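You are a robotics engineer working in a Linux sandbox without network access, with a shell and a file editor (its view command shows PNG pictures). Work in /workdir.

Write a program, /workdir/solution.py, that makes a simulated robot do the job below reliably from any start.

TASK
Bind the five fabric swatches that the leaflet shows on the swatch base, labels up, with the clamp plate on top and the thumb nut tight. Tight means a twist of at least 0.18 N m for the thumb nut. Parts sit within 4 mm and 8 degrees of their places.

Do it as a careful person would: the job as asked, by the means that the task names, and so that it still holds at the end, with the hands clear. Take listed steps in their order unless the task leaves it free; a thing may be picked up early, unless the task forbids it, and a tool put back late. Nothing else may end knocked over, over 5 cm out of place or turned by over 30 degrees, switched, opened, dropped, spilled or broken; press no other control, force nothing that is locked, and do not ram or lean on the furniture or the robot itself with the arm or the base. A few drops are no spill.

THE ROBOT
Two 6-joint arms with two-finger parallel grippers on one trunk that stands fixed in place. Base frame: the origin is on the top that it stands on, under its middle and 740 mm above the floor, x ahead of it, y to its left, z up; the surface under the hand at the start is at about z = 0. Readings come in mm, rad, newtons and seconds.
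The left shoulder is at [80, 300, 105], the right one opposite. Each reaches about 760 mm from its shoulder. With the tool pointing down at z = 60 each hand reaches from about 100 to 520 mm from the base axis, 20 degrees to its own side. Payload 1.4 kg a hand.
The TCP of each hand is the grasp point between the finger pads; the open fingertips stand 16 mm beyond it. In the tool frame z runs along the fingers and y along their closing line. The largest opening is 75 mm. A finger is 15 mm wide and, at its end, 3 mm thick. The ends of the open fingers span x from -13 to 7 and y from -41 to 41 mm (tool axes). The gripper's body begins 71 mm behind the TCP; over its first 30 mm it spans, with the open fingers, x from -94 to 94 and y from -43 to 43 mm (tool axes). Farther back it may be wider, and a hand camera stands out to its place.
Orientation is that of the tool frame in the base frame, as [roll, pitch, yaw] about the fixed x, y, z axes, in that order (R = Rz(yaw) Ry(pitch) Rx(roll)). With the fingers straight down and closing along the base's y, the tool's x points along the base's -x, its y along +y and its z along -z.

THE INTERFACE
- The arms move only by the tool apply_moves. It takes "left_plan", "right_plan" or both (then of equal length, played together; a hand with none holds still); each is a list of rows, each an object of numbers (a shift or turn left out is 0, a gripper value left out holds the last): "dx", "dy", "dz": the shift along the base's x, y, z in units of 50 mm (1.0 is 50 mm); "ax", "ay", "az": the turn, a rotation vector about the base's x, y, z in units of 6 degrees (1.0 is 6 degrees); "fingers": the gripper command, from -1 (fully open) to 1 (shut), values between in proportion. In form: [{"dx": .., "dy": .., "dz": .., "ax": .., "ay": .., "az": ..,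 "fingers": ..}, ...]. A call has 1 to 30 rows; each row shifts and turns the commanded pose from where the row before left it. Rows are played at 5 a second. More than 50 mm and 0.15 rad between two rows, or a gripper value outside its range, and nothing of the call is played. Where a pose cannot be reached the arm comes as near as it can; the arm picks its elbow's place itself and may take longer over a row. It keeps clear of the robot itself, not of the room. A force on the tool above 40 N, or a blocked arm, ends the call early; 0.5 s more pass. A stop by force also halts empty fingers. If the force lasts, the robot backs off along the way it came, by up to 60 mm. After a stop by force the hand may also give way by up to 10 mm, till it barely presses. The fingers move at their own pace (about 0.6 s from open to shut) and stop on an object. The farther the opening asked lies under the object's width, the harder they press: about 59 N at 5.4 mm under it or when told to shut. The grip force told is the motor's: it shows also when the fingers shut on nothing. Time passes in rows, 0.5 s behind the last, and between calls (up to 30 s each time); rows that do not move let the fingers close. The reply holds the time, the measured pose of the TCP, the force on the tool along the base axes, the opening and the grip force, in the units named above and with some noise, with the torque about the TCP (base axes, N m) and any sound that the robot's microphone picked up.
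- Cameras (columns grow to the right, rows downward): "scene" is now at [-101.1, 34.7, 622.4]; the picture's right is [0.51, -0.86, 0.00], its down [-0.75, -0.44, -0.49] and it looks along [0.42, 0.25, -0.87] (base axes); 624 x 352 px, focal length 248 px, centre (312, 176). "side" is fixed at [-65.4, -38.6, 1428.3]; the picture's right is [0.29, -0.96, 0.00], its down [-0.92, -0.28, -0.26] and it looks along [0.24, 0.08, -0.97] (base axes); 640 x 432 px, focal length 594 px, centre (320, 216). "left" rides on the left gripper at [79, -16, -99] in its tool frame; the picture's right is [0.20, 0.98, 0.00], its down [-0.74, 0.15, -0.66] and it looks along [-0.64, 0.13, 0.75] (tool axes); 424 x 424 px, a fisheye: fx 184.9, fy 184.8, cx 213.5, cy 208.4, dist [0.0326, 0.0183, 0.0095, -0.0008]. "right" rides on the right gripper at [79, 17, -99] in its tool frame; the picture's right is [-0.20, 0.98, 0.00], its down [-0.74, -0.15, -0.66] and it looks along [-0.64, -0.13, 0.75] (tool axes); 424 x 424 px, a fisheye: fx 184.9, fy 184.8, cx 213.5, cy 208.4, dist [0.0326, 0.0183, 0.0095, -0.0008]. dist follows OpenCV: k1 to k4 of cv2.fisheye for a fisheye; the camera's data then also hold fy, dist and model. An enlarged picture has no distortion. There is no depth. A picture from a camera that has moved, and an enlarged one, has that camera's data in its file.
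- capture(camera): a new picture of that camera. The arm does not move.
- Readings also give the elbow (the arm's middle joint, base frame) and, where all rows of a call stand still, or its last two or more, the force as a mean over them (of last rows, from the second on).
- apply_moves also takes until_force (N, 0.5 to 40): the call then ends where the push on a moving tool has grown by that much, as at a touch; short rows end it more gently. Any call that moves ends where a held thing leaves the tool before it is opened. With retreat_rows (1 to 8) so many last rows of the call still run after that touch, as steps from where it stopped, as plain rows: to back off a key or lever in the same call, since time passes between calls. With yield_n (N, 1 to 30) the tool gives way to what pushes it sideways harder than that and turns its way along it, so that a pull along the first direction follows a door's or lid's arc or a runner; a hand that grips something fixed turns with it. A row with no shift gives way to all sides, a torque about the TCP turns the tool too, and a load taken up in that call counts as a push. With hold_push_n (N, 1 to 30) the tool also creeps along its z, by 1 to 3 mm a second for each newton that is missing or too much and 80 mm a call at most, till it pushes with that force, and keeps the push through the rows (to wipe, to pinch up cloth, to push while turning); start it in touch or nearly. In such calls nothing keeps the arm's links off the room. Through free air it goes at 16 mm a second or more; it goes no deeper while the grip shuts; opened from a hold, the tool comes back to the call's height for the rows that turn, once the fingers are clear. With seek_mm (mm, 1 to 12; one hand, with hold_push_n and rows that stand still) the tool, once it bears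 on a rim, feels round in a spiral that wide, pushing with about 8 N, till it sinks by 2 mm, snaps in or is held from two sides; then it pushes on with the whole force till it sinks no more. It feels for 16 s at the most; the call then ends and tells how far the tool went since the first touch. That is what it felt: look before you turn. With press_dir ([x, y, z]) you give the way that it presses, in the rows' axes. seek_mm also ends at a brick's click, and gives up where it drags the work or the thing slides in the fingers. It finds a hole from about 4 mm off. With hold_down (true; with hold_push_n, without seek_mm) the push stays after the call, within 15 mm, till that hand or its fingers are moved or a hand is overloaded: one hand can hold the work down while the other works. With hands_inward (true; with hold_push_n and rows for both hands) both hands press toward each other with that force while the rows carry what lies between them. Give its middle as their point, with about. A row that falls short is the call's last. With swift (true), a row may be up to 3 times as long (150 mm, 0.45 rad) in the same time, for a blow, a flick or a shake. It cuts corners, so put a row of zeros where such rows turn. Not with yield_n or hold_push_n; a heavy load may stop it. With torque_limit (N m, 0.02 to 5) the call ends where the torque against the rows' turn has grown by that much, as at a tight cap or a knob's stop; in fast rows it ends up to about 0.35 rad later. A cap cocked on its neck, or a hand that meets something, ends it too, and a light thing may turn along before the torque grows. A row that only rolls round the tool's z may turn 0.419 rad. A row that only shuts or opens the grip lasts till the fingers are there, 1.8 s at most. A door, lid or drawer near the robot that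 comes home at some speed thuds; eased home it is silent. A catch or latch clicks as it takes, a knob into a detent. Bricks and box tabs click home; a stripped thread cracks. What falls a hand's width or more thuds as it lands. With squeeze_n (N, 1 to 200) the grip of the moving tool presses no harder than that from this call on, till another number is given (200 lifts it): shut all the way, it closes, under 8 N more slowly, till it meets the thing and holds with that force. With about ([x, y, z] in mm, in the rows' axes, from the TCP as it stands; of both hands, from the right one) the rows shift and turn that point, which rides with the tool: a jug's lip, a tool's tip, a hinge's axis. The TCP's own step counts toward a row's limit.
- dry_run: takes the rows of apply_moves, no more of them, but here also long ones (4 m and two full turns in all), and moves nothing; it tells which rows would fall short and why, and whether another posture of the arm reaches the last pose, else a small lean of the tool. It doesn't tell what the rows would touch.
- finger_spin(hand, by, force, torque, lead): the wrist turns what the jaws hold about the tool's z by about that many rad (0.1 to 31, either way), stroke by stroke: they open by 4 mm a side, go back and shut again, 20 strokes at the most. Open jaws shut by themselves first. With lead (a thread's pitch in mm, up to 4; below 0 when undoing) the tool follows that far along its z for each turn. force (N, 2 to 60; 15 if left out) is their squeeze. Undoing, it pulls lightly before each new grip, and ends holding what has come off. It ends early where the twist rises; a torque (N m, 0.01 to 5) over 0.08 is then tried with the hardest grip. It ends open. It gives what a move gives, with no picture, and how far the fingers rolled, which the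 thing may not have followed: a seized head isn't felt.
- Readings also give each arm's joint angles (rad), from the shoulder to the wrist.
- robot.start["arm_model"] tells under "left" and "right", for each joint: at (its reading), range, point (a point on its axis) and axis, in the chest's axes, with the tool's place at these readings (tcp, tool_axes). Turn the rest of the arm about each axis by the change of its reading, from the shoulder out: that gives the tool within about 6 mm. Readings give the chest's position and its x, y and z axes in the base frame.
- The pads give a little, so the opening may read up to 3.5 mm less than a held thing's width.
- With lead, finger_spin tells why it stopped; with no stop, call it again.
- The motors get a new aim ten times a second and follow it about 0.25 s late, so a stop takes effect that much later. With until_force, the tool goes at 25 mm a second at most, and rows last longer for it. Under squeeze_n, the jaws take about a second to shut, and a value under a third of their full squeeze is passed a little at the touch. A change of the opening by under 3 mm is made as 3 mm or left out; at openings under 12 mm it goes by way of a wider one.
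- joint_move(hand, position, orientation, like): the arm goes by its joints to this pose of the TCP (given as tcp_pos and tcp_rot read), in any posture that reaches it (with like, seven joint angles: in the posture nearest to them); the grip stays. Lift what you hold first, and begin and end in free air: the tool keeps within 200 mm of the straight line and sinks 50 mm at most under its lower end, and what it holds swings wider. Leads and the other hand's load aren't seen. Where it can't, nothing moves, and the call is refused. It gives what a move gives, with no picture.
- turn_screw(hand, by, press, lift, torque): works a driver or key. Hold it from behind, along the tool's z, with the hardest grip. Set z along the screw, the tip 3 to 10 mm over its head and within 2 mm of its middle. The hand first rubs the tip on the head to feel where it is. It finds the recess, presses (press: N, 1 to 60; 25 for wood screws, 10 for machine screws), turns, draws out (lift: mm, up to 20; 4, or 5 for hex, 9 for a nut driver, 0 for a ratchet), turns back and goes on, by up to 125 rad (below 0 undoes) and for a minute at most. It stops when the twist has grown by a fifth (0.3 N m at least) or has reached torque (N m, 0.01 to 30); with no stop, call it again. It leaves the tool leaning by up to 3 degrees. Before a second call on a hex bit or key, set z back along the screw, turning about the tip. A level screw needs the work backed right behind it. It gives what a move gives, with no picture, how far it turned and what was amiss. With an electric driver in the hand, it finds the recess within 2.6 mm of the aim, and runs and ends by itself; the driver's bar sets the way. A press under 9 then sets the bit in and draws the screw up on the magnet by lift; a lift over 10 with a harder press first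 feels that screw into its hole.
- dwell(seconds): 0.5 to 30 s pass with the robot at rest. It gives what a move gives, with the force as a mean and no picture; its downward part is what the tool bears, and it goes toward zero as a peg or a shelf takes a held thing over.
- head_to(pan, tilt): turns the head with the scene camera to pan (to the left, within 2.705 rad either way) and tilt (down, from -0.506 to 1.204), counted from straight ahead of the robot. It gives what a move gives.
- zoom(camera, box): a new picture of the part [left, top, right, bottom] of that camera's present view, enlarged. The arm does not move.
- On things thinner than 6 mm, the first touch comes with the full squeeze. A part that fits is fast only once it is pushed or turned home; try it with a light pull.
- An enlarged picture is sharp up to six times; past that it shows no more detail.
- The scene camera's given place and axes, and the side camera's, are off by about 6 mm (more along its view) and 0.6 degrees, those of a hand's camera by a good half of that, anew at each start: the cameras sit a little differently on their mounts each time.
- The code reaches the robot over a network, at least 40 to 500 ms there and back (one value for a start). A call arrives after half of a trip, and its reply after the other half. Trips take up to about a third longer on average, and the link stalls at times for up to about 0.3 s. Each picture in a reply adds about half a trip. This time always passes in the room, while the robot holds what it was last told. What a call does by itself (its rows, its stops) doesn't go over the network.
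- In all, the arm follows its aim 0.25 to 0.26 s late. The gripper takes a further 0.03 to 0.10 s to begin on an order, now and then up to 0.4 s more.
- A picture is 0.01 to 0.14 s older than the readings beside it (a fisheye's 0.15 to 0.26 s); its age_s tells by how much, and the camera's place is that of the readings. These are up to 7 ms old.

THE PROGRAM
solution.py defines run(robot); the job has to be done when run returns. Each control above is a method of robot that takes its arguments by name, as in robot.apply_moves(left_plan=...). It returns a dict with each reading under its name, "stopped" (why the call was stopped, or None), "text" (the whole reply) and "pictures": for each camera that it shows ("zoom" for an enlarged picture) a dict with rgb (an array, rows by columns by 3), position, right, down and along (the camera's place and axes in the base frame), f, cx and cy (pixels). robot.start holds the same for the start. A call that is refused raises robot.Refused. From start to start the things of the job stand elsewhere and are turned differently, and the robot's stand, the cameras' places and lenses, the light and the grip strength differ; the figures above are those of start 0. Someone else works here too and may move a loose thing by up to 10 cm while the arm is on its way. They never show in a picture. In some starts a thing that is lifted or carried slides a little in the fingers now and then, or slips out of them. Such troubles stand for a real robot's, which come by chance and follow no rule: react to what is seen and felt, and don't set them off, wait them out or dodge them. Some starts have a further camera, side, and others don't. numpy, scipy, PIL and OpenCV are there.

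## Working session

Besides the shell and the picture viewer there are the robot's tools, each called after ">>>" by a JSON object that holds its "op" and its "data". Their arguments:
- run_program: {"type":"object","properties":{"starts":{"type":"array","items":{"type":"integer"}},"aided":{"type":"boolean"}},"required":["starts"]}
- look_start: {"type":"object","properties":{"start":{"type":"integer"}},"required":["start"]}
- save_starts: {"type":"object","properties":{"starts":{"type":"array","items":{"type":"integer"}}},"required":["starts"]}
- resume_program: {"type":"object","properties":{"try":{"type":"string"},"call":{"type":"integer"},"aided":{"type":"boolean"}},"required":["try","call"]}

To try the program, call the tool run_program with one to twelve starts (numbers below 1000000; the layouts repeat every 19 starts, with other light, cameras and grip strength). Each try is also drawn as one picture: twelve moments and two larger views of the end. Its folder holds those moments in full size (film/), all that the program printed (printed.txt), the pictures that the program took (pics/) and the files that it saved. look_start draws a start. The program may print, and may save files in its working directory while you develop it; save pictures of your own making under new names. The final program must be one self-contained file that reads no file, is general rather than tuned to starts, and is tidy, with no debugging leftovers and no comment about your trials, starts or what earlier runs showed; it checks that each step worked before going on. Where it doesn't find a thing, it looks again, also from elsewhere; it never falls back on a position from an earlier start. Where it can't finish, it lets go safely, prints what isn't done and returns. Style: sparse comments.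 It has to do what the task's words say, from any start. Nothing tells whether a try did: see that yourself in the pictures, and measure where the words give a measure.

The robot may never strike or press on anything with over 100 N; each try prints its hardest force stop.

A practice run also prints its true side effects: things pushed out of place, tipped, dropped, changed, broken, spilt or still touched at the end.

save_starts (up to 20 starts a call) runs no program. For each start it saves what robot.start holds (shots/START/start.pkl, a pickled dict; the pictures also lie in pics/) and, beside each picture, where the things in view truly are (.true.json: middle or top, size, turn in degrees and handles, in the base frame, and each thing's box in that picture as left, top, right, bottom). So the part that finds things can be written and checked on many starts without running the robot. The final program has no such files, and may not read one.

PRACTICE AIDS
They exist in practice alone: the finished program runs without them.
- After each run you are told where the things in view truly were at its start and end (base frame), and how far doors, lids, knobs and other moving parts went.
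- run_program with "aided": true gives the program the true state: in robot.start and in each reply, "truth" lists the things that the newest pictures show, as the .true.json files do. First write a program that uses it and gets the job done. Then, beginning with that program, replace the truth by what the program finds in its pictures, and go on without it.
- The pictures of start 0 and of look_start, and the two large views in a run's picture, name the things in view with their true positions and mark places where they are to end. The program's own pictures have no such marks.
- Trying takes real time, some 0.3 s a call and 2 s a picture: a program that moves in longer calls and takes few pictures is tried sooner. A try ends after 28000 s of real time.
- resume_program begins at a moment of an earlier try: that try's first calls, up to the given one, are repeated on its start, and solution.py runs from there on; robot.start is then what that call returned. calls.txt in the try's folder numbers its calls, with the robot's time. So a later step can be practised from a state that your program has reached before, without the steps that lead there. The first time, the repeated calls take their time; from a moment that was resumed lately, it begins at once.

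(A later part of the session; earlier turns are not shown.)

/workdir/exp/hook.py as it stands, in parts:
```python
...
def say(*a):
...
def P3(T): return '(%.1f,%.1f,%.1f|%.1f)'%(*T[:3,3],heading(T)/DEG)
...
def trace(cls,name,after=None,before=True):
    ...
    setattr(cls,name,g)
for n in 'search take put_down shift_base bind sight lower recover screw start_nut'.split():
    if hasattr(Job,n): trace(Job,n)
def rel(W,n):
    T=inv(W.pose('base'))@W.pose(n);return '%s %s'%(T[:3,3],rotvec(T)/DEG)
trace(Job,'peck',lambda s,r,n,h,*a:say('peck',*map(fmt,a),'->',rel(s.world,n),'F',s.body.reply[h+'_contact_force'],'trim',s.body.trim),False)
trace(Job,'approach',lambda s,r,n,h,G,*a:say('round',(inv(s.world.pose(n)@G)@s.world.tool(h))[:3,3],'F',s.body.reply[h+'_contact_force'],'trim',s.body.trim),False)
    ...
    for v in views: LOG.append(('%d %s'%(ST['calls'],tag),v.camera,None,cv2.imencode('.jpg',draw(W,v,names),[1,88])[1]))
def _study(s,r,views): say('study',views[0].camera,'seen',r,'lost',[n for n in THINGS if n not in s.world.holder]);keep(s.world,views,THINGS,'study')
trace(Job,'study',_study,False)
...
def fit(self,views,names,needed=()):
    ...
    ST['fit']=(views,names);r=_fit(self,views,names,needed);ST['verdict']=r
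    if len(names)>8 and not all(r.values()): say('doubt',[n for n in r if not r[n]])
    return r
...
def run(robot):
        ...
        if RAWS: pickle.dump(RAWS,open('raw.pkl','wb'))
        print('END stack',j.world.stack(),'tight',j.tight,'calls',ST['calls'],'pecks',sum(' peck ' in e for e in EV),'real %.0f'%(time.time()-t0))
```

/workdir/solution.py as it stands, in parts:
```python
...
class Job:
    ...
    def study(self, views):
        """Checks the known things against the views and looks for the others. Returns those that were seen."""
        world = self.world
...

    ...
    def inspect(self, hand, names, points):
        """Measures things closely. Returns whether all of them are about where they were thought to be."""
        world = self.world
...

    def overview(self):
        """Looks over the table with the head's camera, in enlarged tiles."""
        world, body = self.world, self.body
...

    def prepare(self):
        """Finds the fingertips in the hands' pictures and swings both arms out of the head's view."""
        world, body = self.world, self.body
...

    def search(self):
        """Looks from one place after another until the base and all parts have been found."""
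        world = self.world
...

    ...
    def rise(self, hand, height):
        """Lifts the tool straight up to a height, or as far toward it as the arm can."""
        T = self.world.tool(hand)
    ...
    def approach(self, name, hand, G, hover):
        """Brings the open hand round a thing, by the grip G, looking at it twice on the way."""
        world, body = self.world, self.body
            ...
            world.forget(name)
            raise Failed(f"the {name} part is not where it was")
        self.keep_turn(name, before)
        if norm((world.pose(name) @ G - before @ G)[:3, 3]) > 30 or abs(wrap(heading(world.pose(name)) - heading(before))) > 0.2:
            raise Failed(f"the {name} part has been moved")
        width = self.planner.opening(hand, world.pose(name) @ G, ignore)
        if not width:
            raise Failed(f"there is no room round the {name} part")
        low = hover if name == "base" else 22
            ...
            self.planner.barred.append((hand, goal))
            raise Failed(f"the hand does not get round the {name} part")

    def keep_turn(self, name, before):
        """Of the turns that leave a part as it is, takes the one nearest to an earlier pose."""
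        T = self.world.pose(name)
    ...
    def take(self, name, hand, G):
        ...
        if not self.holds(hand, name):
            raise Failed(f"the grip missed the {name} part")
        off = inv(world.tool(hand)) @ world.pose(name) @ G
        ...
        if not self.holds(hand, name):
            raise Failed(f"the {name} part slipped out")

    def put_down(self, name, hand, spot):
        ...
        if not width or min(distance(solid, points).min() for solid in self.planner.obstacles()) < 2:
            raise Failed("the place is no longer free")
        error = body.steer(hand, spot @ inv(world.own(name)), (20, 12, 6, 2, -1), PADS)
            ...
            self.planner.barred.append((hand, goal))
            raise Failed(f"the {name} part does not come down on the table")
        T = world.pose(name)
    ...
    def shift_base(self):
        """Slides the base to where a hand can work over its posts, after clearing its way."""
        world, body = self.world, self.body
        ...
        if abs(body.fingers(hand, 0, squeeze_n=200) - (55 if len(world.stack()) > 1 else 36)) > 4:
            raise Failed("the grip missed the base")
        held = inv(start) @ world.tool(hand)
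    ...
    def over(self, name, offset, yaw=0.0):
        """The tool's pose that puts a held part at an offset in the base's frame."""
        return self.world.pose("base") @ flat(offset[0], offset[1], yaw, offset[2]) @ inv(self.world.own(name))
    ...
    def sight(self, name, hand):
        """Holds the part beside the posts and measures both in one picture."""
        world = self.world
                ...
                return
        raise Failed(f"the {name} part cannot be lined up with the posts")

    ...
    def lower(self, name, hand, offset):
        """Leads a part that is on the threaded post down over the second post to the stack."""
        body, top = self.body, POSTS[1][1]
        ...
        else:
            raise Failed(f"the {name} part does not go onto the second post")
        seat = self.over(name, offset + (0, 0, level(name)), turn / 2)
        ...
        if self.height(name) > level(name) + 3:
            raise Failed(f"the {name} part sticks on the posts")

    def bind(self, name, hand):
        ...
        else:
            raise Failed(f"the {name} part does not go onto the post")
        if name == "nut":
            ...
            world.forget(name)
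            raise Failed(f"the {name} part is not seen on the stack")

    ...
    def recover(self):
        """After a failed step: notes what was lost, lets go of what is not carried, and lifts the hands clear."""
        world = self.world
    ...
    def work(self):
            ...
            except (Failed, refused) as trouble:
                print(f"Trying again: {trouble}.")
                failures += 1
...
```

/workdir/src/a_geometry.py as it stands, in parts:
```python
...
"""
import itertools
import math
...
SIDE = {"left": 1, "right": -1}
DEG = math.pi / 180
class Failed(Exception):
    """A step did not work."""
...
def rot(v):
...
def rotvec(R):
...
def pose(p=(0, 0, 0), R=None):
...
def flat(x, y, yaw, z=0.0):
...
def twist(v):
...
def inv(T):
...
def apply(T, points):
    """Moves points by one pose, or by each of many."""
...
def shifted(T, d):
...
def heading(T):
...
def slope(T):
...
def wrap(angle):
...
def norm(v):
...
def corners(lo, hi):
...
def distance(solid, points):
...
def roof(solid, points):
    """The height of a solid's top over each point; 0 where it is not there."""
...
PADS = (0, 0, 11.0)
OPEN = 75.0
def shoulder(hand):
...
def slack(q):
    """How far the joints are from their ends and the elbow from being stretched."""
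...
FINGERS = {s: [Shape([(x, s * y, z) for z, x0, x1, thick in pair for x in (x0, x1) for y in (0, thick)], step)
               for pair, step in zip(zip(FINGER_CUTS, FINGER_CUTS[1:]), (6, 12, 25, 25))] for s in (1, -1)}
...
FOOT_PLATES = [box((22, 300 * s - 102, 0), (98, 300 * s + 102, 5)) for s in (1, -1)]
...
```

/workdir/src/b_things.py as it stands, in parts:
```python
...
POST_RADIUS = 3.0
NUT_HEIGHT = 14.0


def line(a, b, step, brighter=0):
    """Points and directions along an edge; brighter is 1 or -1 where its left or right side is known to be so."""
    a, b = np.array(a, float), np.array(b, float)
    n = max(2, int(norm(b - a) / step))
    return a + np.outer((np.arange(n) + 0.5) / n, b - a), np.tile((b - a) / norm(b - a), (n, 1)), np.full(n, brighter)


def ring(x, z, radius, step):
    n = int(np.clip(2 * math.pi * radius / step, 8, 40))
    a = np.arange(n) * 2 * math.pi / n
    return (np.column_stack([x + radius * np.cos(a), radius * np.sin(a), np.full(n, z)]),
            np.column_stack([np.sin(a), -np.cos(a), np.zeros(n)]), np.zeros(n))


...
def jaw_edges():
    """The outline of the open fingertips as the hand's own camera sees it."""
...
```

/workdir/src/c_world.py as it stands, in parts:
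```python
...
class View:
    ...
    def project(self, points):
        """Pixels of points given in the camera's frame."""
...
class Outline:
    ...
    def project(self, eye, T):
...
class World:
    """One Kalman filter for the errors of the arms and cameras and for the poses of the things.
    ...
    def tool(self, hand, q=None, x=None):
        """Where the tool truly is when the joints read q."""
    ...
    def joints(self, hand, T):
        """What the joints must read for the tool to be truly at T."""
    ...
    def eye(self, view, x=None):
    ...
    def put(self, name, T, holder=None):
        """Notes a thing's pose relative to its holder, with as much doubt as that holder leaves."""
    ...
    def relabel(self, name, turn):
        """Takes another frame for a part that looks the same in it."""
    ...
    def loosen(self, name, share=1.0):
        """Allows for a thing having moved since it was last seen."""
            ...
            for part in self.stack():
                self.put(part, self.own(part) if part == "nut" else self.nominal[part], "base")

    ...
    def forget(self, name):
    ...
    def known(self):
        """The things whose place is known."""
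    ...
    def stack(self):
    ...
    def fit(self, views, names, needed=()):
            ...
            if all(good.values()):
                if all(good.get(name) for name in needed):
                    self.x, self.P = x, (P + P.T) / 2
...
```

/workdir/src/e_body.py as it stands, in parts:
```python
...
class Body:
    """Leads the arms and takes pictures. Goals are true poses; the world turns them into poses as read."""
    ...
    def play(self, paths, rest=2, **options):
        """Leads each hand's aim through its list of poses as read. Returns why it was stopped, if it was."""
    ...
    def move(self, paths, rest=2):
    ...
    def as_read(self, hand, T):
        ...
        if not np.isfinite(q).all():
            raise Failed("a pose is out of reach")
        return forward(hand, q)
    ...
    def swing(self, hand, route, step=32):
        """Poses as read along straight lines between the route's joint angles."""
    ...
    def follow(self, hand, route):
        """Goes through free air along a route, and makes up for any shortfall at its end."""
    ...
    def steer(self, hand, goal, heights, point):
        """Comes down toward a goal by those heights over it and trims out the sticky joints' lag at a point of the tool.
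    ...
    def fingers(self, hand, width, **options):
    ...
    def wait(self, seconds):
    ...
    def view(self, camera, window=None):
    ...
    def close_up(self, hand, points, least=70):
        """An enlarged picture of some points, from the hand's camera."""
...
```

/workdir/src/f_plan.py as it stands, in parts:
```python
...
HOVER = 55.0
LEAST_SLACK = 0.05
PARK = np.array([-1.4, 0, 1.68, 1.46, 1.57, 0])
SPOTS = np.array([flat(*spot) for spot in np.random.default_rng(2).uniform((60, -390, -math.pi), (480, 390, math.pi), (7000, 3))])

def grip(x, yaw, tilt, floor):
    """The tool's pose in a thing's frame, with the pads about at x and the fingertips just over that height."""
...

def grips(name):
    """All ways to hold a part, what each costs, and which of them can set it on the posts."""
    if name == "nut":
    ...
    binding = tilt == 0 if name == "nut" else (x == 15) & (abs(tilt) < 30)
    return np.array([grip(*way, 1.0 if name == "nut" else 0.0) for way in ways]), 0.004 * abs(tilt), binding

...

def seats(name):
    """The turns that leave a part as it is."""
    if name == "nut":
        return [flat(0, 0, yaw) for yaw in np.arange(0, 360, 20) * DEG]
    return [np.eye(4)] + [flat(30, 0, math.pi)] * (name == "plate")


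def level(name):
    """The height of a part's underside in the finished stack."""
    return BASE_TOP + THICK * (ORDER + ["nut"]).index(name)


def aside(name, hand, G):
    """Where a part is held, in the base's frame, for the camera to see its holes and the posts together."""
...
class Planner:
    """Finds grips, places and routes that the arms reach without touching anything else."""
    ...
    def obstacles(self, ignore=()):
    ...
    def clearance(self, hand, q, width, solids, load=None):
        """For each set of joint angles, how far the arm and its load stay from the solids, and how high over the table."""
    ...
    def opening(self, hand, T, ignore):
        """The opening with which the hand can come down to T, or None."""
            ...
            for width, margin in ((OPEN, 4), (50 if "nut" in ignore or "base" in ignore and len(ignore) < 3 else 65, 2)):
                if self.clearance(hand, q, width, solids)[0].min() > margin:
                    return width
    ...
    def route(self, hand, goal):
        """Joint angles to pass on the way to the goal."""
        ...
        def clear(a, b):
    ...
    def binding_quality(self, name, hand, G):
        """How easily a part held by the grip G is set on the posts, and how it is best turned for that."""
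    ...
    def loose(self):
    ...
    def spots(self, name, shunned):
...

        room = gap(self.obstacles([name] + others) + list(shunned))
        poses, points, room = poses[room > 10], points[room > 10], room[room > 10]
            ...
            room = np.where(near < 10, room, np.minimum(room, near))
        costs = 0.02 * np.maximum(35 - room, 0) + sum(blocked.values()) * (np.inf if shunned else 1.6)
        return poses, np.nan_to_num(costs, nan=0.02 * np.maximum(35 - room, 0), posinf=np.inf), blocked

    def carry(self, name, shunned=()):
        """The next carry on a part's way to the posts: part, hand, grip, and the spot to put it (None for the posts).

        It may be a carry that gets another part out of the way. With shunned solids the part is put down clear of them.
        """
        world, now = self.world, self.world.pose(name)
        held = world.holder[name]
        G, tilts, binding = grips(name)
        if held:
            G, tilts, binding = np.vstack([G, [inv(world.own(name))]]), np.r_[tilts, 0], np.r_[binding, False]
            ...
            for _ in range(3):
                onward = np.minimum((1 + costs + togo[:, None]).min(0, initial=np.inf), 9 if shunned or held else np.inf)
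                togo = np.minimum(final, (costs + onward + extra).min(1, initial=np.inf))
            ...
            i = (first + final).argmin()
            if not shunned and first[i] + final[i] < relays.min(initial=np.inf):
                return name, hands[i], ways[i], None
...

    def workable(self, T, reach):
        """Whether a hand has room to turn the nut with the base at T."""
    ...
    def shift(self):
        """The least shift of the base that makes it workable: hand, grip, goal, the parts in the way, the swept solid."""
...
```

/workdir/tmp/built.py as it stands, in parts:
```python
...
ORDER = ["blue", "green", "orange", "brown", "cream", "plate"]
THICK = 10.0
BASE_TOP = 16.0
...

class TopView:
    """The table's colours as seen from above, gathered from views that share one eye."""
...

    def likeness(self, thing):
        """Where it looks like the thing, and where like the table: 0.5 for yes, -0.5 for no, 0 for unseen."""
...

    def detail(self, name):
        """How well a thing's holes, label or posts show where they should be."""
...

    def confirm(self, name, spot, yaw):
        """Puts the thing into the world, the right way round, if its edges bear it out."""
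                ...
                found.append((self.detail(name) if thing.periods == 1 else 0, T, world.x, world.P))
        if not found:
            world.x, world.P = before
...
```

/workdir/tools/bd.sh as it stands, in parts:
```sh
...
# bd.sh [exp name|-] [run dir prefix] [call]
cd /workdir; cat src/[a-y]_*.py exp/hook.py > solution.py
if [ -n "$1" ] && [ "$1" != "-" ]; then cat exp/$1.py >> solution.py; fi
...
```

```bash
cd /workdir; cat > tools/sub.py <<'EOF'
def sub(f,a,b):
    f=f if '/' in f else [g for g in __import__('glob').glob('/workdir/src/%s_*.py'%f)][0]
    s=open(f).read(); assert s.count(a)==1,(f,s.count(a),a); open(f,'w').write(s.replace(a,b))
def between(f,a,b,new):
    f=[g for g in __import__('glob').glob('/workdir/src/%s_*.py'%f)][0]
    s=open(f).read(); assert s.count(a)==1,(f,s.count(a),a); i=s.index(a); j=s.index(b,i+1) if b else len(s); open(f,'w').write(s[:i]+new+s[j:])
EOF
python3 - <<'EOF'
import sys; sys.path.insert(0,'tools')
from sub import *
sub('c','''                self.put(part, self.own(part) if part == "nut" else self.nominal[part], "base")''',
'''                self.put(part, pose((0, 0, self.own(part)[2, 3] if part == "nut" else level(part))), "base")''')
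sub('c','''                if all(good.get(name) for name in needed):''','''                if any(part in good for part in self.stack()):
                    verdict["base"] = good["base"] = True
                if all(good.get(name) for name in needed):''')
sub('f','''def level(name):
    """The height of a part's underside in the finished stack."""
    return BASE_TOP + THICK * (ORDER + ["nut"]).index(name)


''','')
sub('f','''def seats(name):
    """The turns that leave a part as it is."""
    if name == "nut":
        return [flat(0, 0, yaw) for yaw in np.arange(0, 360, 20) * DEG]
    return [np.eye(4)] + [flat(30, 0, math.pi)] * (name == "plate")


''','')
sub('b','''NUT_HEIGHT = 14.0

''','''NUT_HEIGHT = 14.0
PITCH = 1.0


def level(name):
    """The height of a part's underside in the finished stack."""
    return BASE_TOP + THICK * (ORDER + ["nut"]).index(name)


def seats(name):
    """The turns that leave a part as it is."""
    if name == "nut":
        return [flat(0, 0, yaw) for yaw in np.arange(0, 360, 20) * DEG]
    return [np.eye(4)] + [flat(30, 0, math.pi)] * (name == "plate")

''')
sub('d','''class TopView:''','''def resting(thing, T, supports):
    """How a thing comes to lie on the supports if it is let down over the pose T."""
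    middle, spans = thing.middle * (1, 1, 0), zip(thing.lo[:2] + 3, thing.hi[:2] - 3)
    under = np.array(list(itertools.product(*(np.linspace(a, b, int((b - a) / 4) + 2) for a, b in spans), [0])))
    heights = np.max([roof(solid, apply(T, under)) for solid in supports], 0)
    a, b, z = linprog((0, 0, 1), middle - under - (0, 0, 1), -heights, bounds=(None, None)).x
    return T @ pose(middle + (0, 0, z), rot((math.atan(b), -math.atan(a), 0))) @ pose(-middle)


def hanging(world, name):
    """The poses in which a part can have caught on the posts."""
    low = BASE_TOP + THICK * len(world.stack())
    for z in np.arange(low, POSTS[0][1], 9):
        droop = min(8 * DEG, (z - low) / THINGS[name].hi[0]) * (name in ORDER[:-1])
        yield world.pose("base") @ pose((0, 0, z), rot((0, droop, 0)))


class TopView:''')
between('d','    def likeness(','    def detail(','''    def likeness(self, name):
        """Where it looks like the thing, and where like the table: 0.5 for yes, -0.5 for no, 0 for unseen."""
        names = [name] + self.world.stack() * (name == "base")
        own, table = np.min([self.unlike(THINGS[name].colour) for name in names], 0), self.unlike((0, 0, 0))
        like = cv2.medianBlur(np.uint8((own < table) & (own < np.minimum(self.nearest + 4, 9)) & self.seen), 3)
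        like = binary_fill_holes(cv2.morphologyEx(like, cv2.MORPH_CLOSE, np.ones((5, 5))))
        return [np.float32((image - 0.5) * self.seen) for image in (like, (table < 9) & ~like)]

    def candidates(self, name, fallen=False):
        """Where the middle of the thing's top may be seen, and its heading, best first."""
        thing, maps = THINGS[name], self.likeness(name)
        if fallen:
            maps[1] = -maps[0]
        rows, columns = np.nonzero(cv2.blur(maps[0], (5, 5)) > 0.15)
        if not len(rows):
            return
        part = np.s_[max(rows.min() - 30, 0):rows.max() + 30, max(columns.min() - 30, 0):columns.max() + 30]
        yaws = np.arange(0, 180, 5) * DEG if thing.periods else [0.0]
        merits = np.stack([sum(cv2.filter2D(image[part], -1, stencil, borderType=cv2.BORDER_CONSTANT)
                               for image, stencil in zip(maps, stencils(thing, yaw))) for yaw in yaws], -1)
        for _ in range(3):
            i, j, k = np.unravel_index(merits.argmax(), merits.shape)
            if merits[i, j, k] < (0.5 if fallen or name == "base" and self.world.stack() else 0.62):
                return
            yield GRID[part][i, j], yaws[k]
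            merits[norm(GRID[part] - GRID[part][i, j]) < 0.4 * norm(thing.hi - thing.lo)] = 0

    def poses(self, name, spot, yaw, fallen=False):
        """The poses in which a thing is seen at that spot. One that has fallen may rest on others."""
        thing, world = THINGS[name], self.world
        solids = [world.solids(other) for other in world.known() if other != name and world.holder[other] not in SIDE]
        bodies, posts = FOOT_PLATES + [parts[0] for parts in solids], [post for parts in solids for post in parts[1:]]
        middle, heights = thing.middle * (1, 1, 0), np.arange(0, 90, 6) if fallen else [0]
        for turn in (0, math.pi)[:1 + (thing.periods == 1)]:
            tops = [spot + (self.eye - spot) * (z + thing.hi[2] - THICK) / (self.eye[2] - THICK) for z in heights]
            options = [flat(x, y, yaw + turn) @ pose(-middle) for x, y, _ in tops]
            if fallen:
                rests = [(resting(thing, T, supports), z) for T, z in zip(options, heights) for supports in (bodies, bodies + posts)]
                options = []
                for T, z in sorted(rests, key=lambda rest: abs(apply(rest[0], middle)[2] - rest[1])):
                    if abs(apply(T, middle)[2] - z) < 7 and all(abs(apply(T - S, thing.footprint)).max() > 7 for S in options):
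                        options.append(T)
            yield from options[:3]

    def coloured(self, name):
        """Whether a thing's top has its colour."""
        thing = THINGS[name]
        top = apply(self.world.pose(name), (thing.middle + 0.8 * (thing.footprint - thing.middle)) * (1, 1, 0) + (0, 0, thing.hi[2]))
        spots = self.eye + (top - self.eye) * (self.eye[2] - THICK) / (self.eye[2] - top[:, 2:])
        cells = np.clip(((spots - GRID[0, 0])[:, :2] / CELL).round().astype(int), 0, np.subtract(GRID.shape[:2], 1))
        votes = self.likeness(name)[0][tuple(cells.T)]
        return (votes > 0).sum() > 1.5 * (votes < 0).sum()

''')
between('d','    def confirm(',None,'''    def confirm(self, name, poses):
        """Puts the thing into the world in the best of the poses that its edges bear out, if there is one."""
        world, found = self.world, []
        before, riders = (world.x, world.P), world.stack() * (name == "base")
        for T in poses:
            world.x, world.P = before[0].copy(), before[1].copy()
            world.put(name, T)
            verdict = world.fit(self.views, [name] + riders, [name])
            if verdict.get(name) and (not world.propped(name) or self.coloured(name)):
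                merit = self.detail(name) + 100 * sum(verdict.values()) if "book" not in name else 0
                found.append((merit, T, world.x.copy(), world.P.copy()))
        if not found:
            world.x, world.P = before
            world.forget(name)
            return False
        _, T, x, P = max(found, key=lambda entry: entry[0])
        world.put(name, T)
        world.x, world.P = x, P
        self.cover(world.solids(name))
        return True

    def find(self, fallen):
        """Looks for all things whose place is not known; fallen gives the poses at which parts left the hand."""
        world, whole = self.world, self.seen.copy()
        self.cover([solid for name in world.known() for solid in world.solids(name)])
        for name in THINGS:
            if name not in world.holder and name not in fallen:
                any(self.confirm(name, self.poses(name, *candidate)) for candidate in self.candidates(name))
        self.seen = whole
        for name, T in fallen.items():
            if name not in world.holder and "base" in world.holder:
                if norm((T - world.pose("base"))[:2, 3]) > 45 or not self.confirm(name, hanging(world, name)):
                    any(self.confirm(name, self.poses(name, *candidate, True)) for candidate in self.candidates(name, True))
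''')
# planner
sub('f','''def grips(name):
    """All ways to hold a part, what each costs, and which of them can set it on the posts."""''','''def grips(name, floor):
    """All ways to hold a part, what each costs, and which of them can set it on the posts."""''')
sub('f','grip(*way, 1.0 if name == "nut" else 0.0)','grip(*way, floor)')
sub('f','''                if self.clearance(hand, q, width, solids)[0].min() > margin:''','''                gap, height = self.clearance(hand, q, width, solids)
                if gap.min() > margin and height.min() > -1:''')
sub('f','''gap(self.obstacles([name] + others) + list(shunned))''','''gap(self.obstacles([name] + others) + (shunned or []))''')
sub('f','''        costs = 0.02 * np.maximum(35 - room, 0) + sum(blocked.values()) * (np.inf if shunned else 1.6)
        return poses, np.nan_to_num(costs, nan=0.02 * np.maximum(35 - room, 0), posinf=np.inf), blocked
''','''        count = sum(blocked.values(), np.zeros(len(poses)))
        costs = 1.6 * count if shunned is None else np.where(count, np.inf, 0)
        return poses, costs + 0.02 * np.maximum(35 - room, 0), blocked
''')
sub('f','def carry(self, name, shunned=()):','def carry(self, name, shunned=None):')
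sub('f','''With shunned solids the part is put down clear of them.''','''Given a list of shunned solids, the part is
        only put down, clear of them.''')
sub('f','''        held = world.holder[name]
        G, tilts, binding = grips(name)
''','''        held, direct = world.holder[name], shunned is None
        G, tilts, binding = grips(name, 3.5 if world.propped(name) else 1.0 if name == "nut" else 0.0)
''')
sub('f','9 if shunned or held else np.inf','np.inf if direct and not held else 9')
sub('f','if not shunned and first[i]','if direct and first[i]')
sub('f','''    def workable(self''','''    def arc(self, hand, G):
        """The widest run of turns about the threaded post, clockwise and through zero, that a tool at G can make."""
        world, yaws = self.world, np.arange(240, -241, -4) * DEG
        q = world.joints(hand, np.array([world.pose("base") @ flat(0, 0, yaw) @ G for yaw in yaws]))
        free = slack(q) > 0.04
        if free.any():
            free[free] = self.clearance(hand, q[free], NUT_OPENING, self.obstacles(["base"] + world.stack()))[0] > 6
        runs = [yaws[list(run)] for ok, run in itertools.groupby(range(len(yaws)), free.__getitem__) if ok]
        return min(runs, key=lambda run: abs(run).min(), default=yaws[:0])

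    def turner(self):
        """The hand that can turn the nut farthest in a stroke, its grip in the base's frame, and its arc."""
        base, options = self.world.pose("base"), []
        for hand in SIDE:
            x, y, _ = base[:3, 3] - shoulder(hand)
            G = grip(0, math.atan2(y, x) - heading(base), 0, self.world.own("nut")[2, 3] + 3.5)
            yaws = self.arc(hand, G)
            there = norm((self.world.tool(hand) - base @ G)[:3, 3]) < 40
            options.append((len(yaws) * (1 + 0.3 * there), hand, G, yaws))
        merit, *best = max(options, key=lambda option: option[0])
        if merit < 12:
            raise Failed("no hand has room to turn the nut")
        return best

    def workable(self''')
sub('f','LEAST_SLACK = 0.05\n','LEAST_SLACK = 0.05\nNUT_OPENING = 46.0\n')
EOF
cat > src/g_job.py <<'EOF'


# ---------------------------------------------------------------- the job

TWIST = 0.33
LOOKOUTS = [(0.0, 0.15, 0.0), (0.75, 0.2, 0.6), (-0.5, 0.0, -1.0), (-1.0, -0.15, 0.0), (1.2, 0.0, 0.0), (0.3, 0.35, -0.9),
            (-0.3, 0.35, 0.9), (0.4, -0.3, 1.9), (-0.6, -0.3, -1.9)]
OFFSETS = np.array(list(itertools.product(*[np.arange(-4, 4.1, 0.25)] * 2, [0])))
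CATCH = np.exp(-(norm(OFFSETS[:, None] - OFFSETS) / 1.2) ** 4)


class Job:
    def __init__(self, robot):
        self.world = World()
        self.body = Body(robot, self.world)
        self.planner = Planner(self.world)
        self.fallen = {}
        self.bias = {}
        self.drag = [0.1]
        self.searches = 0
        self.tight = False

    # ------------------------------------------------------------ looking

    def missing(self):
        return [name for name in ["base"] + ORDER + ["nut"] if name not in self.world.holder]

    def todo(self):
        return [name for name in ORDER + ["nut"] if name not in self.world.stack()]

    def lose(self, name):
        self.fallen[name] = self.world.pose(name)
        self.world.forget(name)

    def study(self, views):
        """Checks the known things against the views and looks for the others. Returns those that were seen."""
        world = self.world
        verdict = world.fit(views, THINGS)
        doubted = {name: world.pose(name) for name in verdict if not verdict[name] and world.holder[name] is None}
        for name in doubted:
            world.forget(name)
        sought = [name for name in THINGS if name not in world.holder]
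        if sought:
            TopView(world, views).find(self.fallen)
        seen = [name for name in verdict if verdict[name]] + [name for name in sought if name in world.holder]
        for name, T in doubted.items():
            if name not in seen:
                world.put(name, T)
        return seen

    def look(self, hand):
        seen = self.study([self.body.view(hand)])
        for name in self.todo()[:1]:
            if name in seen and self.world.propped(name) and "base" in self.world.holder:
                self.count_if_seated(name)
        return seen

    def count_if_seated(self, name):
        """Counts a part to the stack if it has come down on the posts by itself."""
        for seat in seats(name):
            off = inv(self.world.pose("base")) @ self.world.pose(name) @ seat
            z = np.clip(off[2, 3], level(name), POSTS[0][1] - 2) if name == "nut" else level(name)
            if norm(off[:3, 3] - (0, 0, z)) < 3.5 and norm(rotvec(off)) < (12 if name == "nut" else 5) * DEG:
                self.world.put(name, pose((0, 0, z)), "base")
                self.fallen.pop(name, None)
                return

    def inspect(self, hand, names, points):
        """Measures things closely. Returns whether all of them are about where they were thought to be."""
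        riders = [part for part in self.world.stack() if "base" in names and part not in names]
        verdict = self.world.fit([self.body.close_up(hand, points)], names + riders, names)
        return all(verdict.get(name) for name in names)

    def overview(self):
        """Looks over the table with the head's camera, in enlarged tiles."""
        world, body = self.world, self.body
        body.note(body.robot.head_to(pan=0.2 * math.sin(2 * self.searches), tilt=0.95))
        whole = body.view("scene")
        if world.leaflet is None:
            world.leaflet = find_leaflet(world, whole)
        pixels = whole.project(apply(inv(world.eye(whole)), corners((0, -650, 0), (680, 750, 0))))
        lo, hi = np.clip([pixels.min(0), pixels.max(0)], 0, whole.size)
        tile = (hi - lo) / (3, 2)
        starts = [lo + tile * k for k in itertools.product(range(3), range(2))]
        self.study([body.view("scene", [*np.maximum(a - 5, 0), *np.minimum(a + tile + 5, whole.size)]) for a in starts])

    def prepare(self):
        """Finds the fingertips in the hands' pictures and swings both arms out of the head's view."""
        world, body = self.world, self.body
        for hand in SIDE:
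            body.view(hand)
            tips = np.vstack([points for points, _, _ in jaw_edges()])
            any(world.fit([body.close_up(hand, apply(world.tool(hand), tips))], [hand]).get(hand) for _ in range(3))
        body.move({hand: body.swing(hand, [world.q[hand], np.r_[world.q[hand][0], PARK[1:]], PARK]) for hand in SIDE}, 3)

    def lookouts(self, hands):
        """Hands and joint angles to look from: first over the places where parts fell, then all over the table."""
        stands = []
        for name in set(self.fallen) & set(self.missing()):
            hand = min(hands, key=lambda hand: norm(self.fallen[name][:3, 3] - shoulder(hand)))
            x, y, _ = apply(self.fallen[name], THINGS[name].middle) - shoulder(hand)
            lean = np.clip((math.hypot(x, y) - 280) / 264, -0.3, 0.45)
            stands += [((-SIDE[hand] * math.atan2(y, x), lean, roll), hand) for roll in (0, 1.4, -1.4)]
        for (turn, lean, roll), hand in stands + list(itertools.product(LOOKOUTS, hands)):
            turn += 0.2 * math.sin(2 * self.searches)
            yield hand, np.array([turn, lean, 1.68 - lean, 1.46, 1.57, roll])

    def search(self):
        """Looks from one place after another until the base and all parts have been found."""
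        world = self.world
        free = [hand for hand in SIDE if not world.held(hand)]
        for hand in free:
            if self.fallen and abs(world.q[hand] - PARK).max() > 0.1:
                self.rise(hand, 150)
                self.look(hand)
                if not self.missing():
                    return
            self.go(hand, PARK)
        self.overview()
        for hand, q in self.lookouts(free) if world.leaflet is not None else []:
            if not self.missing():
                break
            try:
                self.go(hand, q)
            except Failed:
                continue
            self.look(hand)
        self.searches = self.searches + 1 if self.missing() or world.leaflet is None else 0
        if self.searches:
            raise Failed("not found: " + ", ".join(self.missing() or ["leaflet"]))

    # ------------------------------------------------------------ moving

    def go(self, hand, q):
        world = self.world
        if abs(world.q[hand] - q).max() < 0.03:
            return
        for other in SIDE:
            if other != hand and q is not PARK and not world.held(other):
                self.go(other, PARK)
        self.body.follow(hand, self.planner.route(hand, q))

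    def travel(self, hand, T):
        q = self.world.joints(hand, T)
        if slack(q) < 0:
            raise Failed("a pose is out of reach")
        self.go(hand, q)

    def rise(self, hand, height):
        """Lifts the tool straight up to a height, or as far toward it as the arm can."""
        T = self.world.tool(hand)
        for up in np.arange(height - T[2, 3], 2, -5):
            if slack(self.world.joints(hand, shifted(T, (0, 0, up)))) > 0:
                self.body.trim = np.zeros(3)
                self.body.line(hand, shifted(T, (0, 0, up)), 10)
                return

    def holds(self, hand, name):
        return abs(self.world.width[hand] - (2 * THINGS[name].hi[1] - 1.2)) < 3.5

    def by_posts(self, points):
        """Whether any of the points is close to the posts, as seen from above."""
        return "base" in self.world.holder and norm((points - apply(self.world.pose("base"), (15, 0, 0)))[..., :2]).min() < 60

    # ------------------------------------------------------------ taking and putting down

    def approach(self, name, hand, G, hover):
        """Brings the open hand round a thing, by the grip G, looking at it twice on the way."""
        world, body = self.world, self.body
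        before, pads = world.pose(name), apply(G, PADS)
        spots = np.clip(pads + corners((-45, -45, -20), (45, 45, 0)), THINGS[name].lo, THINGS[name].hi)

        def check(seen):
            if world.holder[name]:
                raise Failed(f"the {name} part is on the stack already")
            if not seen:
                self.lose(name) if name in self.fallen else world.forget(name)
                raise Failed(f"the {name} part is not where it was")
            self.keep_turn(name, before)
            goal = world.pose(name) @ G
            if norm((goal - world.tool(hand))[:2, 3]) > 30 or norm(rotvec(goal @ inv(world.tool(hand)))) > 0.22:
                raise Failed(f"the {name} part has been moved")
            return goal

        body.fingers(hand, OPEN)
        self.travel(hand, shifted(before @ G, (0, 0, hover)))
        world.loosen(name)
        goal = check(name in self.look(hand) or self.inspect(hand, [name], apply(before, spots)))
        width = self.planner.opening(hand, goal, [name] + world.stack() * (name == "base"))
        if not width:
            raise Failed(f"there is no room round the {name} part")
        low = hover if name == "base" else 22
        body.line(hand, shifted(goal, (0, 0, low)))
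        world.loosen(name, 0.5)
        goal = check(self.inspect(hand, [name], apply(world.pose(name), spots)) or name in self.look(hand))
        if norm((goal - world.tool(hand))[:2, 3]) > 12:
            raise Failed(f"the {name} part has been moved")
        if width < OPEN:
            body.fingers(hand, width)
        error = body.steer(hand, goal, [low - 4, *np.arange(low - 9, 8, -12), 8, 4, 0], PADS)
        if norm(error) > 2.5:
            error = body.steer(hand, goal, (18, 14, 11, 8, 4, 0), PADS)
        if norm(error) > 4.5:
            self.planner.barred.append((hand, goal))
            raise Failed(f"the hand does not get round the {name} part")

    def keep_turn(self, name, before):
        """Of the turns that leave a part as it is, takes the one nearest to an earlier pose."""
        T = self.world.pose(name)
        seat = min(seats(name), key=lambda seat: abs(wrap(heading(T @ seat) - heading(before))))
        if name == "nut":
            seat = flat(0, 0, heading(before) - heading(T))
        self.world.relabel(name, seat)

    def take(self, name, hand, G):
        world, body = self.world, self.body
        self.approach(name, hand, G, HOVER)
        body.fingers(hand, 0, squeeze_n=200)
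        if not self.holds(hand, name):
            self.planner.barred.append((hand, world.pose(name) @ G))
            raise Failed(f"the grip missed the {name} part")
        T, propped = world.pose(name), world.propped(name)
        off = inv(world.tool(hand)) @ T @ G
        world.put(name, twist(np.r_[off[:3, 3], rotvec(off)] * (1, 0, 1, 0, 1, 0)) @ inv(G), hand)
        self.fallen.pop(name, None)
        height = world.tool(hand)[2, 3] + HOVER - 5
        if propped and self.by_posts(apply(T, THINGS[name].footprint)):
            height = max(height, 122)
            if slope(T) < 15 * DEG:
                body.line(hand, flat(T[0, 3], T[1, 3], heading(T), T[2, 3] + 4) @ inv(world.own(name)), 3)
        self.rise(hand, height)
        if not self.holds(hand, name):
            raise Failed(f"the {name} part slipped out")

    def put_down(self, name, hand, spot):
        world, body = self.world, self.body
        self.travel(hand, shifted(spot @ inv(world.own(name)), (0, 0, HOVER - 10)))
        world.loosen(name)
        self.look(hand)
        goal, points = spot @ inv(world.own(name)), apply(spot, THINGS[name].footprint)
        goal = shifted(goal, (0, 0, max(0, -apply(goal, FINGERS[1][0].skin)[:, 2].min())))
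        width = self.planner.opening(hand, goal, [name])
        if not width or min(distance(solid, points).min() for solid in self.planner.obstacles()) < 2:
            raise Failed("the place is no longer free")
        error = body.steer(hand, goal, (20, 12, 6, 2, -1), PADS)
        if error[2] < -7:
            self.planner.barred.append((hand, goal))
            raise Failed(f"the {name} part does not come down on the table")
        T = world.pose(name)
        body.fingers(hand, width)
        world.put(name, flat(T[0, 3], T[1, 3], heading(T)))
        self.rise(hand, goal[2, 3] + HOVER)

    def shift_base(self):
        """Slides the base to where a hand can work over its posts, after clearing its way."""
        world, body = self.world, self.body
        hand, G, goal, blockers, swept = self.planner.shift()
        if blockers:
            return self.carry(blockers[0], [swept])
        self.approach("base", hand, G, 62)
        start = world.pose("base")
        if abs(body.fingers(hand, 0, squeeze_n=200) - (55 if len(world.stack()) > 1 else 36)) > 4:
            raise Failed("the grip missed the base")
        held = inv(start) @ world.tool(hand)
        n = math.ceil(max(norm((goal - start)[:3, 3]) / 6, abs(wrap(heading(goal) - heading(start))) / 0.03, 1))
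        try:
            body.move({hand: [shifted(body.as_read(hand, between(start, goal, k / n) @ G), body.trim) for k in range(1, n + 1)]})
        finally:
            T = world.tool(hand) @ inv(held)
            world.put("base", flat(T[0, 3], T[1, 3], heading(T)))
        body.aim[hand] = body.read[hand]
        body.fingers(hand, OPEN)
        self.rise(hand, G[2, 3] + 62)
        self.look(hand)

    # ------------------------------------------------------------ binding

    def over(self, name, offset, yaw=0.0):
        """The tool's pose that puts a held part at an offset in the base's frame."""
        return self.world.pose("base") @ flat(offset[0], offset[1], yaw, offset[2]) @ inv(self.world.own(name))

    def offset(self, name):
        return (inv(self.world.pose("base")) @ self.world.pose(name))[:3, 3]

    def post_points(self):
        top = BASE_TOP + THICK * len(self.world.stack())
        return apply(self.world.pose("base"), corners((-25, -34, top - 10), (45, 34, POSTS[0][1])))

    def sight(self, name, hand):
        """Holds the part beside the posts and measures both in one picture."""
        world = self.world
        for attempt in range(5):
            quality, seat = self.planner.binding_quality(name, hand, inv(world.own(name)))
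            if quality < -0.03:
                break
            world.relabel(name, inv(seat))
            beside = aside(name, hand, inv(world.own(name))) + (6 * attempt, 0, 0)
            self.travel(hand, self.over(name, beside + (0, 0, 6)))
            before = world.pose("base")
            world.loosen("base", 0.5 + attempt / 2)
            world.loosen(name, 1 + attempt)
            if "base" not in self.look(hand) and attempt > 0:
                self.rise(hand, 200)
                if "base" not in self.look(hand):
                    world.forget("base")
                    self.search()
                continue
            if norm((world.pose("base") - before)[:3, 3]) > 15 or abs(wrap(heading(world.pose("base")) - heading(before))) > 0.15:
                continue
            self.body.line(hand, self.over(name, beside), rest=3)
            world.loosen("base", 0.25)
            world.loosen(name, 0.5)
            holes = apply(world.pose(name), np.clip(corners((-20, -28, 0), (45, 28, 14)), THINGS[name].lo, THINGS[name].hi))
            if self.inspect(hand, ["base", name], np.vstack([self.post_points(), holes])):
                return
        raise Failed(f"the {name} part cannot be lined up with the posts")

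    def press(self, name, hand, offset, yaw=0.0):
        """Presses the part lightly on a post whose top is at the offset. Returns how far it sinks below that top."""
        for depth in (5, 7.5, 10):
            self.body.line(hand, self.over(name, offset - (0, 0, depth), yaw), 2, 1)
            sunk = offset[2] - self.offset(name)[2]
            if sunk > 5 or depth - sunk > 3.6:
                break
        return sunk

    def peck(self, name, hand, offset):
        """Tries the part on the threaded post at an offset. Returns where it came down and how far it sank."""
        body, offset = self.body, offset + (0, 0, POSTS[0][1])
        hole, goal = self.world.own(name)[:3, 3], self.over(name, offset)
        for attempt in range(4):
            error = body.steer(hand, goal, (12, 9, 6.5, 4.5, 3) if attempt == 0 else (9, 6.5, 4.5, 3), hole)
            if norm(error[:2]) < 0.6 + 0.2 * attempt:
                break
            body.trim += 0.7 * error * (1, 1, 0)
        before = self.offset(name)
        sunk = self.press(name, hand, offset)
        return (before + self.offset(name)) * (0.5, 0.5, 0), sunk

    def thread(self, name, hand):
        """Feels for the threaded post with the part's hole, at the likeliest place first. Returns whether it went on."""
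        self.body.line(hand, self.over(name, (0, 0, 101)))
        way = hand, self.world.own(name)[0, 0] > 0
        bias = self.bias.get(way, np.zeros(3)) * (name != "nut")
        odds, needed = np.exp(-norm(OFFSETS - bias) / 0.8), 4.5
        if name == "nut":
            needed = self.peck(name, hand, np.array([0, 4.0, 0]))[1] + 1.3
        for _ in range(7):
            place, sunk = self.peck(name, hand, OFFSETS[(CATCH @ odds).argmax()])
            if sunk > needed:
                self.bias[way] = (bias + self.offset(name)) * (0.5, 0.5, 0)
                return True
            if name == "nut":
                needed = min(needed, sunk + 1.3)
            odds *= 1 - 0.95 * np.exp(-(norm(OFFSETS - place) / 1.3) ** 4)
        self.body.line(hand, self.over(name, (0, 0, 101)))
        return False

    def lower(self, name, hand):
        """Leads a part that is on the threaded post down over the second post to the stack."""
        body, offset, top = self.body, self.offset(name) * (1, 1, 0), POSTS[1][1]
        for turn in np.array([0, 2.5, -2.5, 5, -5, 0, 7.5, -7.5]) * DEG:
            body.line(hand, self.over(name, offset + (0, 0, top + 4), turn), 3, 1)
            if self.press(name, hand, offset + (0, 0, top), turn) > 4:
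                break
        else:
            raise Failed(f"the {name} part does not go onto the second post")
        for depth in (1, 4, 7):
            body.line(hand, self.over(name, offset + (0, 0, level(name) - depth), turn / 2), 4)
            if self.offset(name)[2] < level(name) + 0.5 * depth:
                return
        raise Failed(f"the {name} part sticks on the posts")

    def bind(self, name, hand):
        world, body = self.world, self.body
        for _ in range(3):
            self.sight(name, hand)
            if self.thread(name, hand):
                break
        else:
            raise Failed(f"the {name} part does not go onto the post")
        if name == "nut":
            return self.start_nut(hand)
        self.lower(name, hand)
        body.fingers(hand, OPEN)
        world.put(name, pose((0, 0, level(name))), "base")
        self.rise(hand, 120)
        world.loosen("base", 0.5)
        if not self.inspect(hand, ["base", name], self.post_points()) and name not in self.look(hand):
            self.lose(name)
            raise Failed(f"the {name} part is not seen on the stack")

    def carry(self, name, shunned=None):
        if name != self.todo()[0] or not self.planner.workable(self.world.pose("base"), 395):
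            shunned = shunned or []
        name, hand, G, spot = self.planner.carry(name, shunned)
        if not self.world.held(hand):
            self.take(name, hand, G)
        if spot is None:
            self.bind(name, hand)
        else:
            self.put_down(name, hand, spot)

    # ------------------------------------------------------------ the nut

    def turn(self, hand, G, start, end, step=0.12, **options):
        """Swings a tool that is at G in the base's frame about the threaded post. Returns the turn that it has got to."""
        body, base = self.body, self.world.pose("base")
        yaws = np.linspace(start, end, math.ceil(abs(end - start) / step) + 1)[1:].tolist() or [end]
        stopped = body.play({hand: [shifted(body.as_read(hand, base @ flat(0, 0, yaw) @ G), body.trim) for yaw in yaws]}, **options)
        if stopped and "torque" not in stopped:
            raise Failed(stopped)
        return self.turned(hand, G, (start + end) / 2) if stopped else end

    def turned(self, hand, G, near=0.0):
        return near + wrap(heading(inv(self.world.pose("base")) @ self.world.tool(hand) @ inv(G)) - near)

    def start_nut(self, hand):
        """Turns the nut, which has just sunk onto the post, back a little and then into its thread."""
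        world = self.world
        G = self.over("nut", self.offset("nut") - (0, 0, 2))
        G = inv(world.pose("base")) @ G
        yaws = self.planner.arc(hand, G)
        if len(yaws):
            self.turn(hand, G, 0, yaws[0])
            self.turn(hand, G, yaws[0], yaws[-1], torque_limit=0.25)
        self.body.fingers(hand, NUT_OPENING)
        world.put("nut", pose((0, 0, POSTS[0][1] - 3)), "base")

    def see_nut(self, hand):
        """Measures where the post is and how far down the nut has come."""
        world = self.world
        for share in (0.4, 1.0):
            world.loosen("base", share)
            if self.inspect(hand, ["base", "nut"], self.post_points()):
                return
            self.rise(hand, 135)
            self.look(hand)
        if "base" in self.look(hand):
            self.lose("nut")
        else:
            world.forget("base")
        raise Failed("the nut is not seen on the post")

    def screw(self):
        """Turns the nut on by one stroke, and tightens it once it bears on the plate."""
        world, body = self.world, self.body
        hand, G, yaws = self.planner.turner()
        first, last = yaws[0], yaws[-1]
        if norm((world.tool(hand) - world.pose("base") @ G)[:3, 3]) < 10:
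            self.turn(hand, G, self.turned(hand, G, (first + last) / 2), first)
        else:
            body.fingers(hand, NUT_OPENING)
            self.travel(hand, world.pose("base") @ flat(0, 0, first, 30) @ G)
        self.see_nut(hand)
        goal = world.pose("base") @ flat(0, 0, first) @ G
        gap = (world.tool(hand) - goal)[:3, 3]
        if norm(gap[:2]) > 15:
            raise Failed("the base has been moved")
        body.steer(hand, goal, (24, 18, 12, 7, 3, 0) if gap[2] > 10 else (2, 1, 0), PADS)
        body.fingers(hand, 0, squeeze_n=200)
        if not self.holds(hand, "nut"):
            raise Failed("the grip missed the nut")
        height, yaw = world.own("nut")[2, 3], first
        G = shifted(G, (0, 0, -2 if height > POSTS[0][1] - 4 else -0.5))
        if height > level("nut") + 0.3:
            yaw = self.turn(hand, G, first, last, 0.08, torque_limit=0.15)
        if yaw == last:
            self.drag.append(body.reply[hand + "_torque"][2])
        firm = yaw > last and self.tighten(hand, G, yaw, last)
        if firm and height > level("nut") + 2.5:
            self.turn(hand, G, self.turned(hand, G, (first + last) / 2), first)
            raise Failed("the nut jams before it is down")
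        body.fingers(hand, NUT_OPENING)
        world.put("nut", pose((0, 0, max(level("nut"), height - PITCH * (first - last) / (2 * math.pi)))), "base")
        if firm:
            self.rise(hand, 135)
            self.see_nut(hand)
            self.tight = True

    def tighten(self, hand, G, yaw, last):
        """Turns on in small steps and feels the twist, less the wrist's own friction. Returns whether it is enough."""
        twist_felt, bearing = 0, 0
        while yaw > last:
            step = (4 if twist_felt > 0.1 else 10) * DEG
            yaw = self.turn(hand, G, yaw, max(yaw - step, last), 0.05)
            twist_felt = max(twist_felt, self.body.reply[hand + "_torque"][2] - np.median(self.drag))
            bearing += step * (twist_felt > 0.18)
            if twist_felt > (TWIST if bearing < 70 * DEG else 0.75 * TWIST):
                return True
        return False

    # ------------------------------------------------------------ the whole

    def step(self):
        world = self.world
        held = [name for name in map(world.held, SIDE) if name]
        propped = [name for name in self.planner.loose() if world.propped(name)]
        if held and "base" in world.holder:
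            self.carry(held[0])
        elif self.missing() or world.leaflet is None:
            self.search()
        elif propped:
            self.carry(propped[0])
        elif not self.planner.workable(world.pose("base"), 395):
            self.shift_base()
        elif self.todo():
            self.carry(self.todo()[0])
        else:
            self.screw()

    def recover(self):
        """After a failed step: notes what was lost, lets go of what is not carried, and lifts the hands clear."""
        world, body = self.world, self.body
        body.wait(0.6)
        for hand in SIDE:
            name, T = world.held(hand), world.tool(hand)
            if name and not self.holds(hand, name):
                self.lose(name)
            near = self.by_posts(apply(world.pose(name), THINGS[name].footprint) if world.held(hand) else T[:3, 3])
            if not world.held(hand) and world.width[hand] < 62:
                body.fingers(hand, 66)
            body.aim[hand] = body.read[hand]
            self.rise(hand, 122 if near else 75)

    def work(self):
        troubles, failures = (Failed, self.body.robot.Refused), 0
        self.prepare()
        for _ in range(120):
            if self.tight or failures > 30 or self.searches > 2:
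                break
            try:
                self.step()
            except troubles as trouble:
                print(f"Trying again: {trouble}.")
                failures += 1
                with contextlib.suppress(*troubles):
                    self.recover()
        with contextlib.suppress(*troubles):
            self.finish()
        left = [f"the {name} part is not on the posts" for name in self.todo()] + ["the nut is not tight"] * (not self.tight)
        print("Not done: " + "; ".join(left) + "." if left else "Done: the swatches are bound and the nut is tight.")

    def finish(self):
        """Puts down what is still held and takes the hands away."""
        world = self.world
        for hand in SIDE:
            if world.held(hand):
                self.carry(world.held(hand), [])
            self.recover()
            self.go(hand, PARK)


def run(robot):
    Job(robot).work()
EOF
sed -i 's/^import itertools$/import contextlib\nimport itertools/' src/a_geometry.py
python3 - <<'EOF'
import sys; sys.path.insert(0,'tools')
from sub import *
f='exp/hook.py'
sub(f,"'search take put_down shift_base bind sight lower recover screw start_nut'","'search take put_down shift_base sight lower recover start_nut lose'")
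sub(f,"""say('peck',*map(fmt,a),'->',rel(s.world,n),'F',s.body.reply[h+'_contact_force'],'trim',s.body.trim),False)""",
"""say('peck',a[0][:2],'at',r[0][:2],'sunk %.1f'%r[1],'now',s.offset(n),'Fz',s.body.reply[h+'_contact_force'][2]),False)
trace(Job,'lower',lambda s,r,n,h:say('down',rel(s.world,n),'F',s.body.reply[h+'_contact_force']),False)
trace(Job,'turn',lambda s,r,h,G,a,b,*x,**k:say('turn %.0f %.0f'%(a/DEG,r/DEG),'Tz',s.body.reply[h+'_torque'][2],'w',s.world.width[h],'z %.1f'%s.offset('nut')[2]) if b<a else None,False)
_note=Body.note
def note(s,r):
    _note(s,r)
    for l in r.get('text','').split('\\n'):
        if any(w in l for w in('sound','heard','thud','crack','click')) and ST['job']: say('SOUND',l[:120])
Body.note=note""")
sub(f,"""if len(names)>8 and not all(r.values()): say('doubt',[n for n in r if not r[n]])""","""if len(names)>8 and any(not r[n] and self.holder.get(n)!='base' for n in r): say('doubt',[n for n in r if not r[n]])""")
sub(f,"""say('study',views[0].camera,'seen',r,'lost',[n for n in THINGS if n not in s.world.holder]);""","""say('study',views[0].camera,' '.join(n[:3] if ' ' not in n else n[0]+'B' for n in r),'| lost',*[n for n in THINGS if n not in s.world.holder],*['propped %s %s slope %.0f'%(n,P3(s.world.pose(n)),slope(s.world.pose(n))/DEG) for n in s.world.known() if s.world.propped(n)]);""")
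sub(f,"""print('END stack',j.world.stack(),'tight',j.tight,""","""print('END',len(j.world.stack()),""")
EOF
tools/bd.sh; cat exp/p1.py | head -50
```

```text
from dev import *
def layout(i):
    T=pickle.load(open(f'/workdir/tmp/layout{i}.pkl','rb'));T=list(T.values()) if isinstance(T,dict) else T
    W=World();W.q={h:PARK.copy() for h in SIDE};W.width={h:75 for h in SIDE}
    for t in T:
        n=short(t['name'])
        if n in THINGS: W.put(n,truth_pose(t))
        if n=='leaflet': W.leaflet=flat(*t['centre'][:2],math.radians(t['yaw']+90))@pose((-96,0,0))
    return W
def gs(G): return 'x%d y%d t%d'%(G[0,3],(heading(G@pose(R=DOWN))/DEG),round(math.asin(G[2,0])/DEG))
def sim(W,verbose=False):
    P=Planner(W);out=[];carries=0
    def travel(h,T):
        o=[x for x in SIDE if x!=h][0]
        if abs(W.q[o]-PARK).max()>.1: P.route(o,PARK);W.q[o]=PARK.copy()
        q=W.joints(h,T);r=P.route(h,q);W.q[h]=q
        if len(r)>2: out.append('~'*(len(r)-2))
    def carry(name,h,G,spot):
        travel(h,shifted(W.pose(name)@G,(0,0,HOVER)));W.put(name,inv(G),h);W.width[h]=56
        out.append('%s:%s(%s)'%(name[:2],h[0],gs(G)))
        if spot is None:
            _,seat=P.binding_quality(name,h,G);travel(h,W.pose('base')@shifted(seat@G,aside(name,h,seat@G)+(0,0,7)));W.put(name,pose((0,0,level(name))),'base');W.q[h]=W.joints(h,W.pose('base')@shifted(seat@G,(0,0,100)))
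        else:
            travel(h,shifted(spot@G,(0,0,HOVER)));W.put(name,spot);out.append('>(%d,%d,%d)'%(*spot[:2,3],heading(spot)/DEG))
        W.width[h]=75
    try:
      for it in range(30):
        todo=[n for n in ORDER+['nut'] if n not in W.stack()]
        if not todo: break
        if not P.workable(W.pose('base'),395):
            h,G,goal,bl,sw=P.shift()
            if bl: carry(*P.carry(bl[0],[sw]));carries+=1;continue
            travel(h,shifted(W.pose('base')@G,(0,0,62)));d=goal[:2,3]-W.pose('base')[:2,3];out.append('BASE:%s(%s) %d %d %d'%(h[0],gs(G),*d,wrap(heading(goal)-heading(W.pose('base')))/DEG));W.put('base',goal);W.q[h]=W.joints(h,shifted(goal@G,(0,0,62)));continue
        carry(*P.carry(todo[0]));carries+=1
    except Failed as e: out.append('FAILED %s'%e)
    return carries,out
if __name__=='__main__':
  for i in eval(sys.argv[1]):
    t=time.time();c,out=sim(layout(i));print(i,c,'%.0fs'%(time.time()-t),' '.join(out),flush=True)
```

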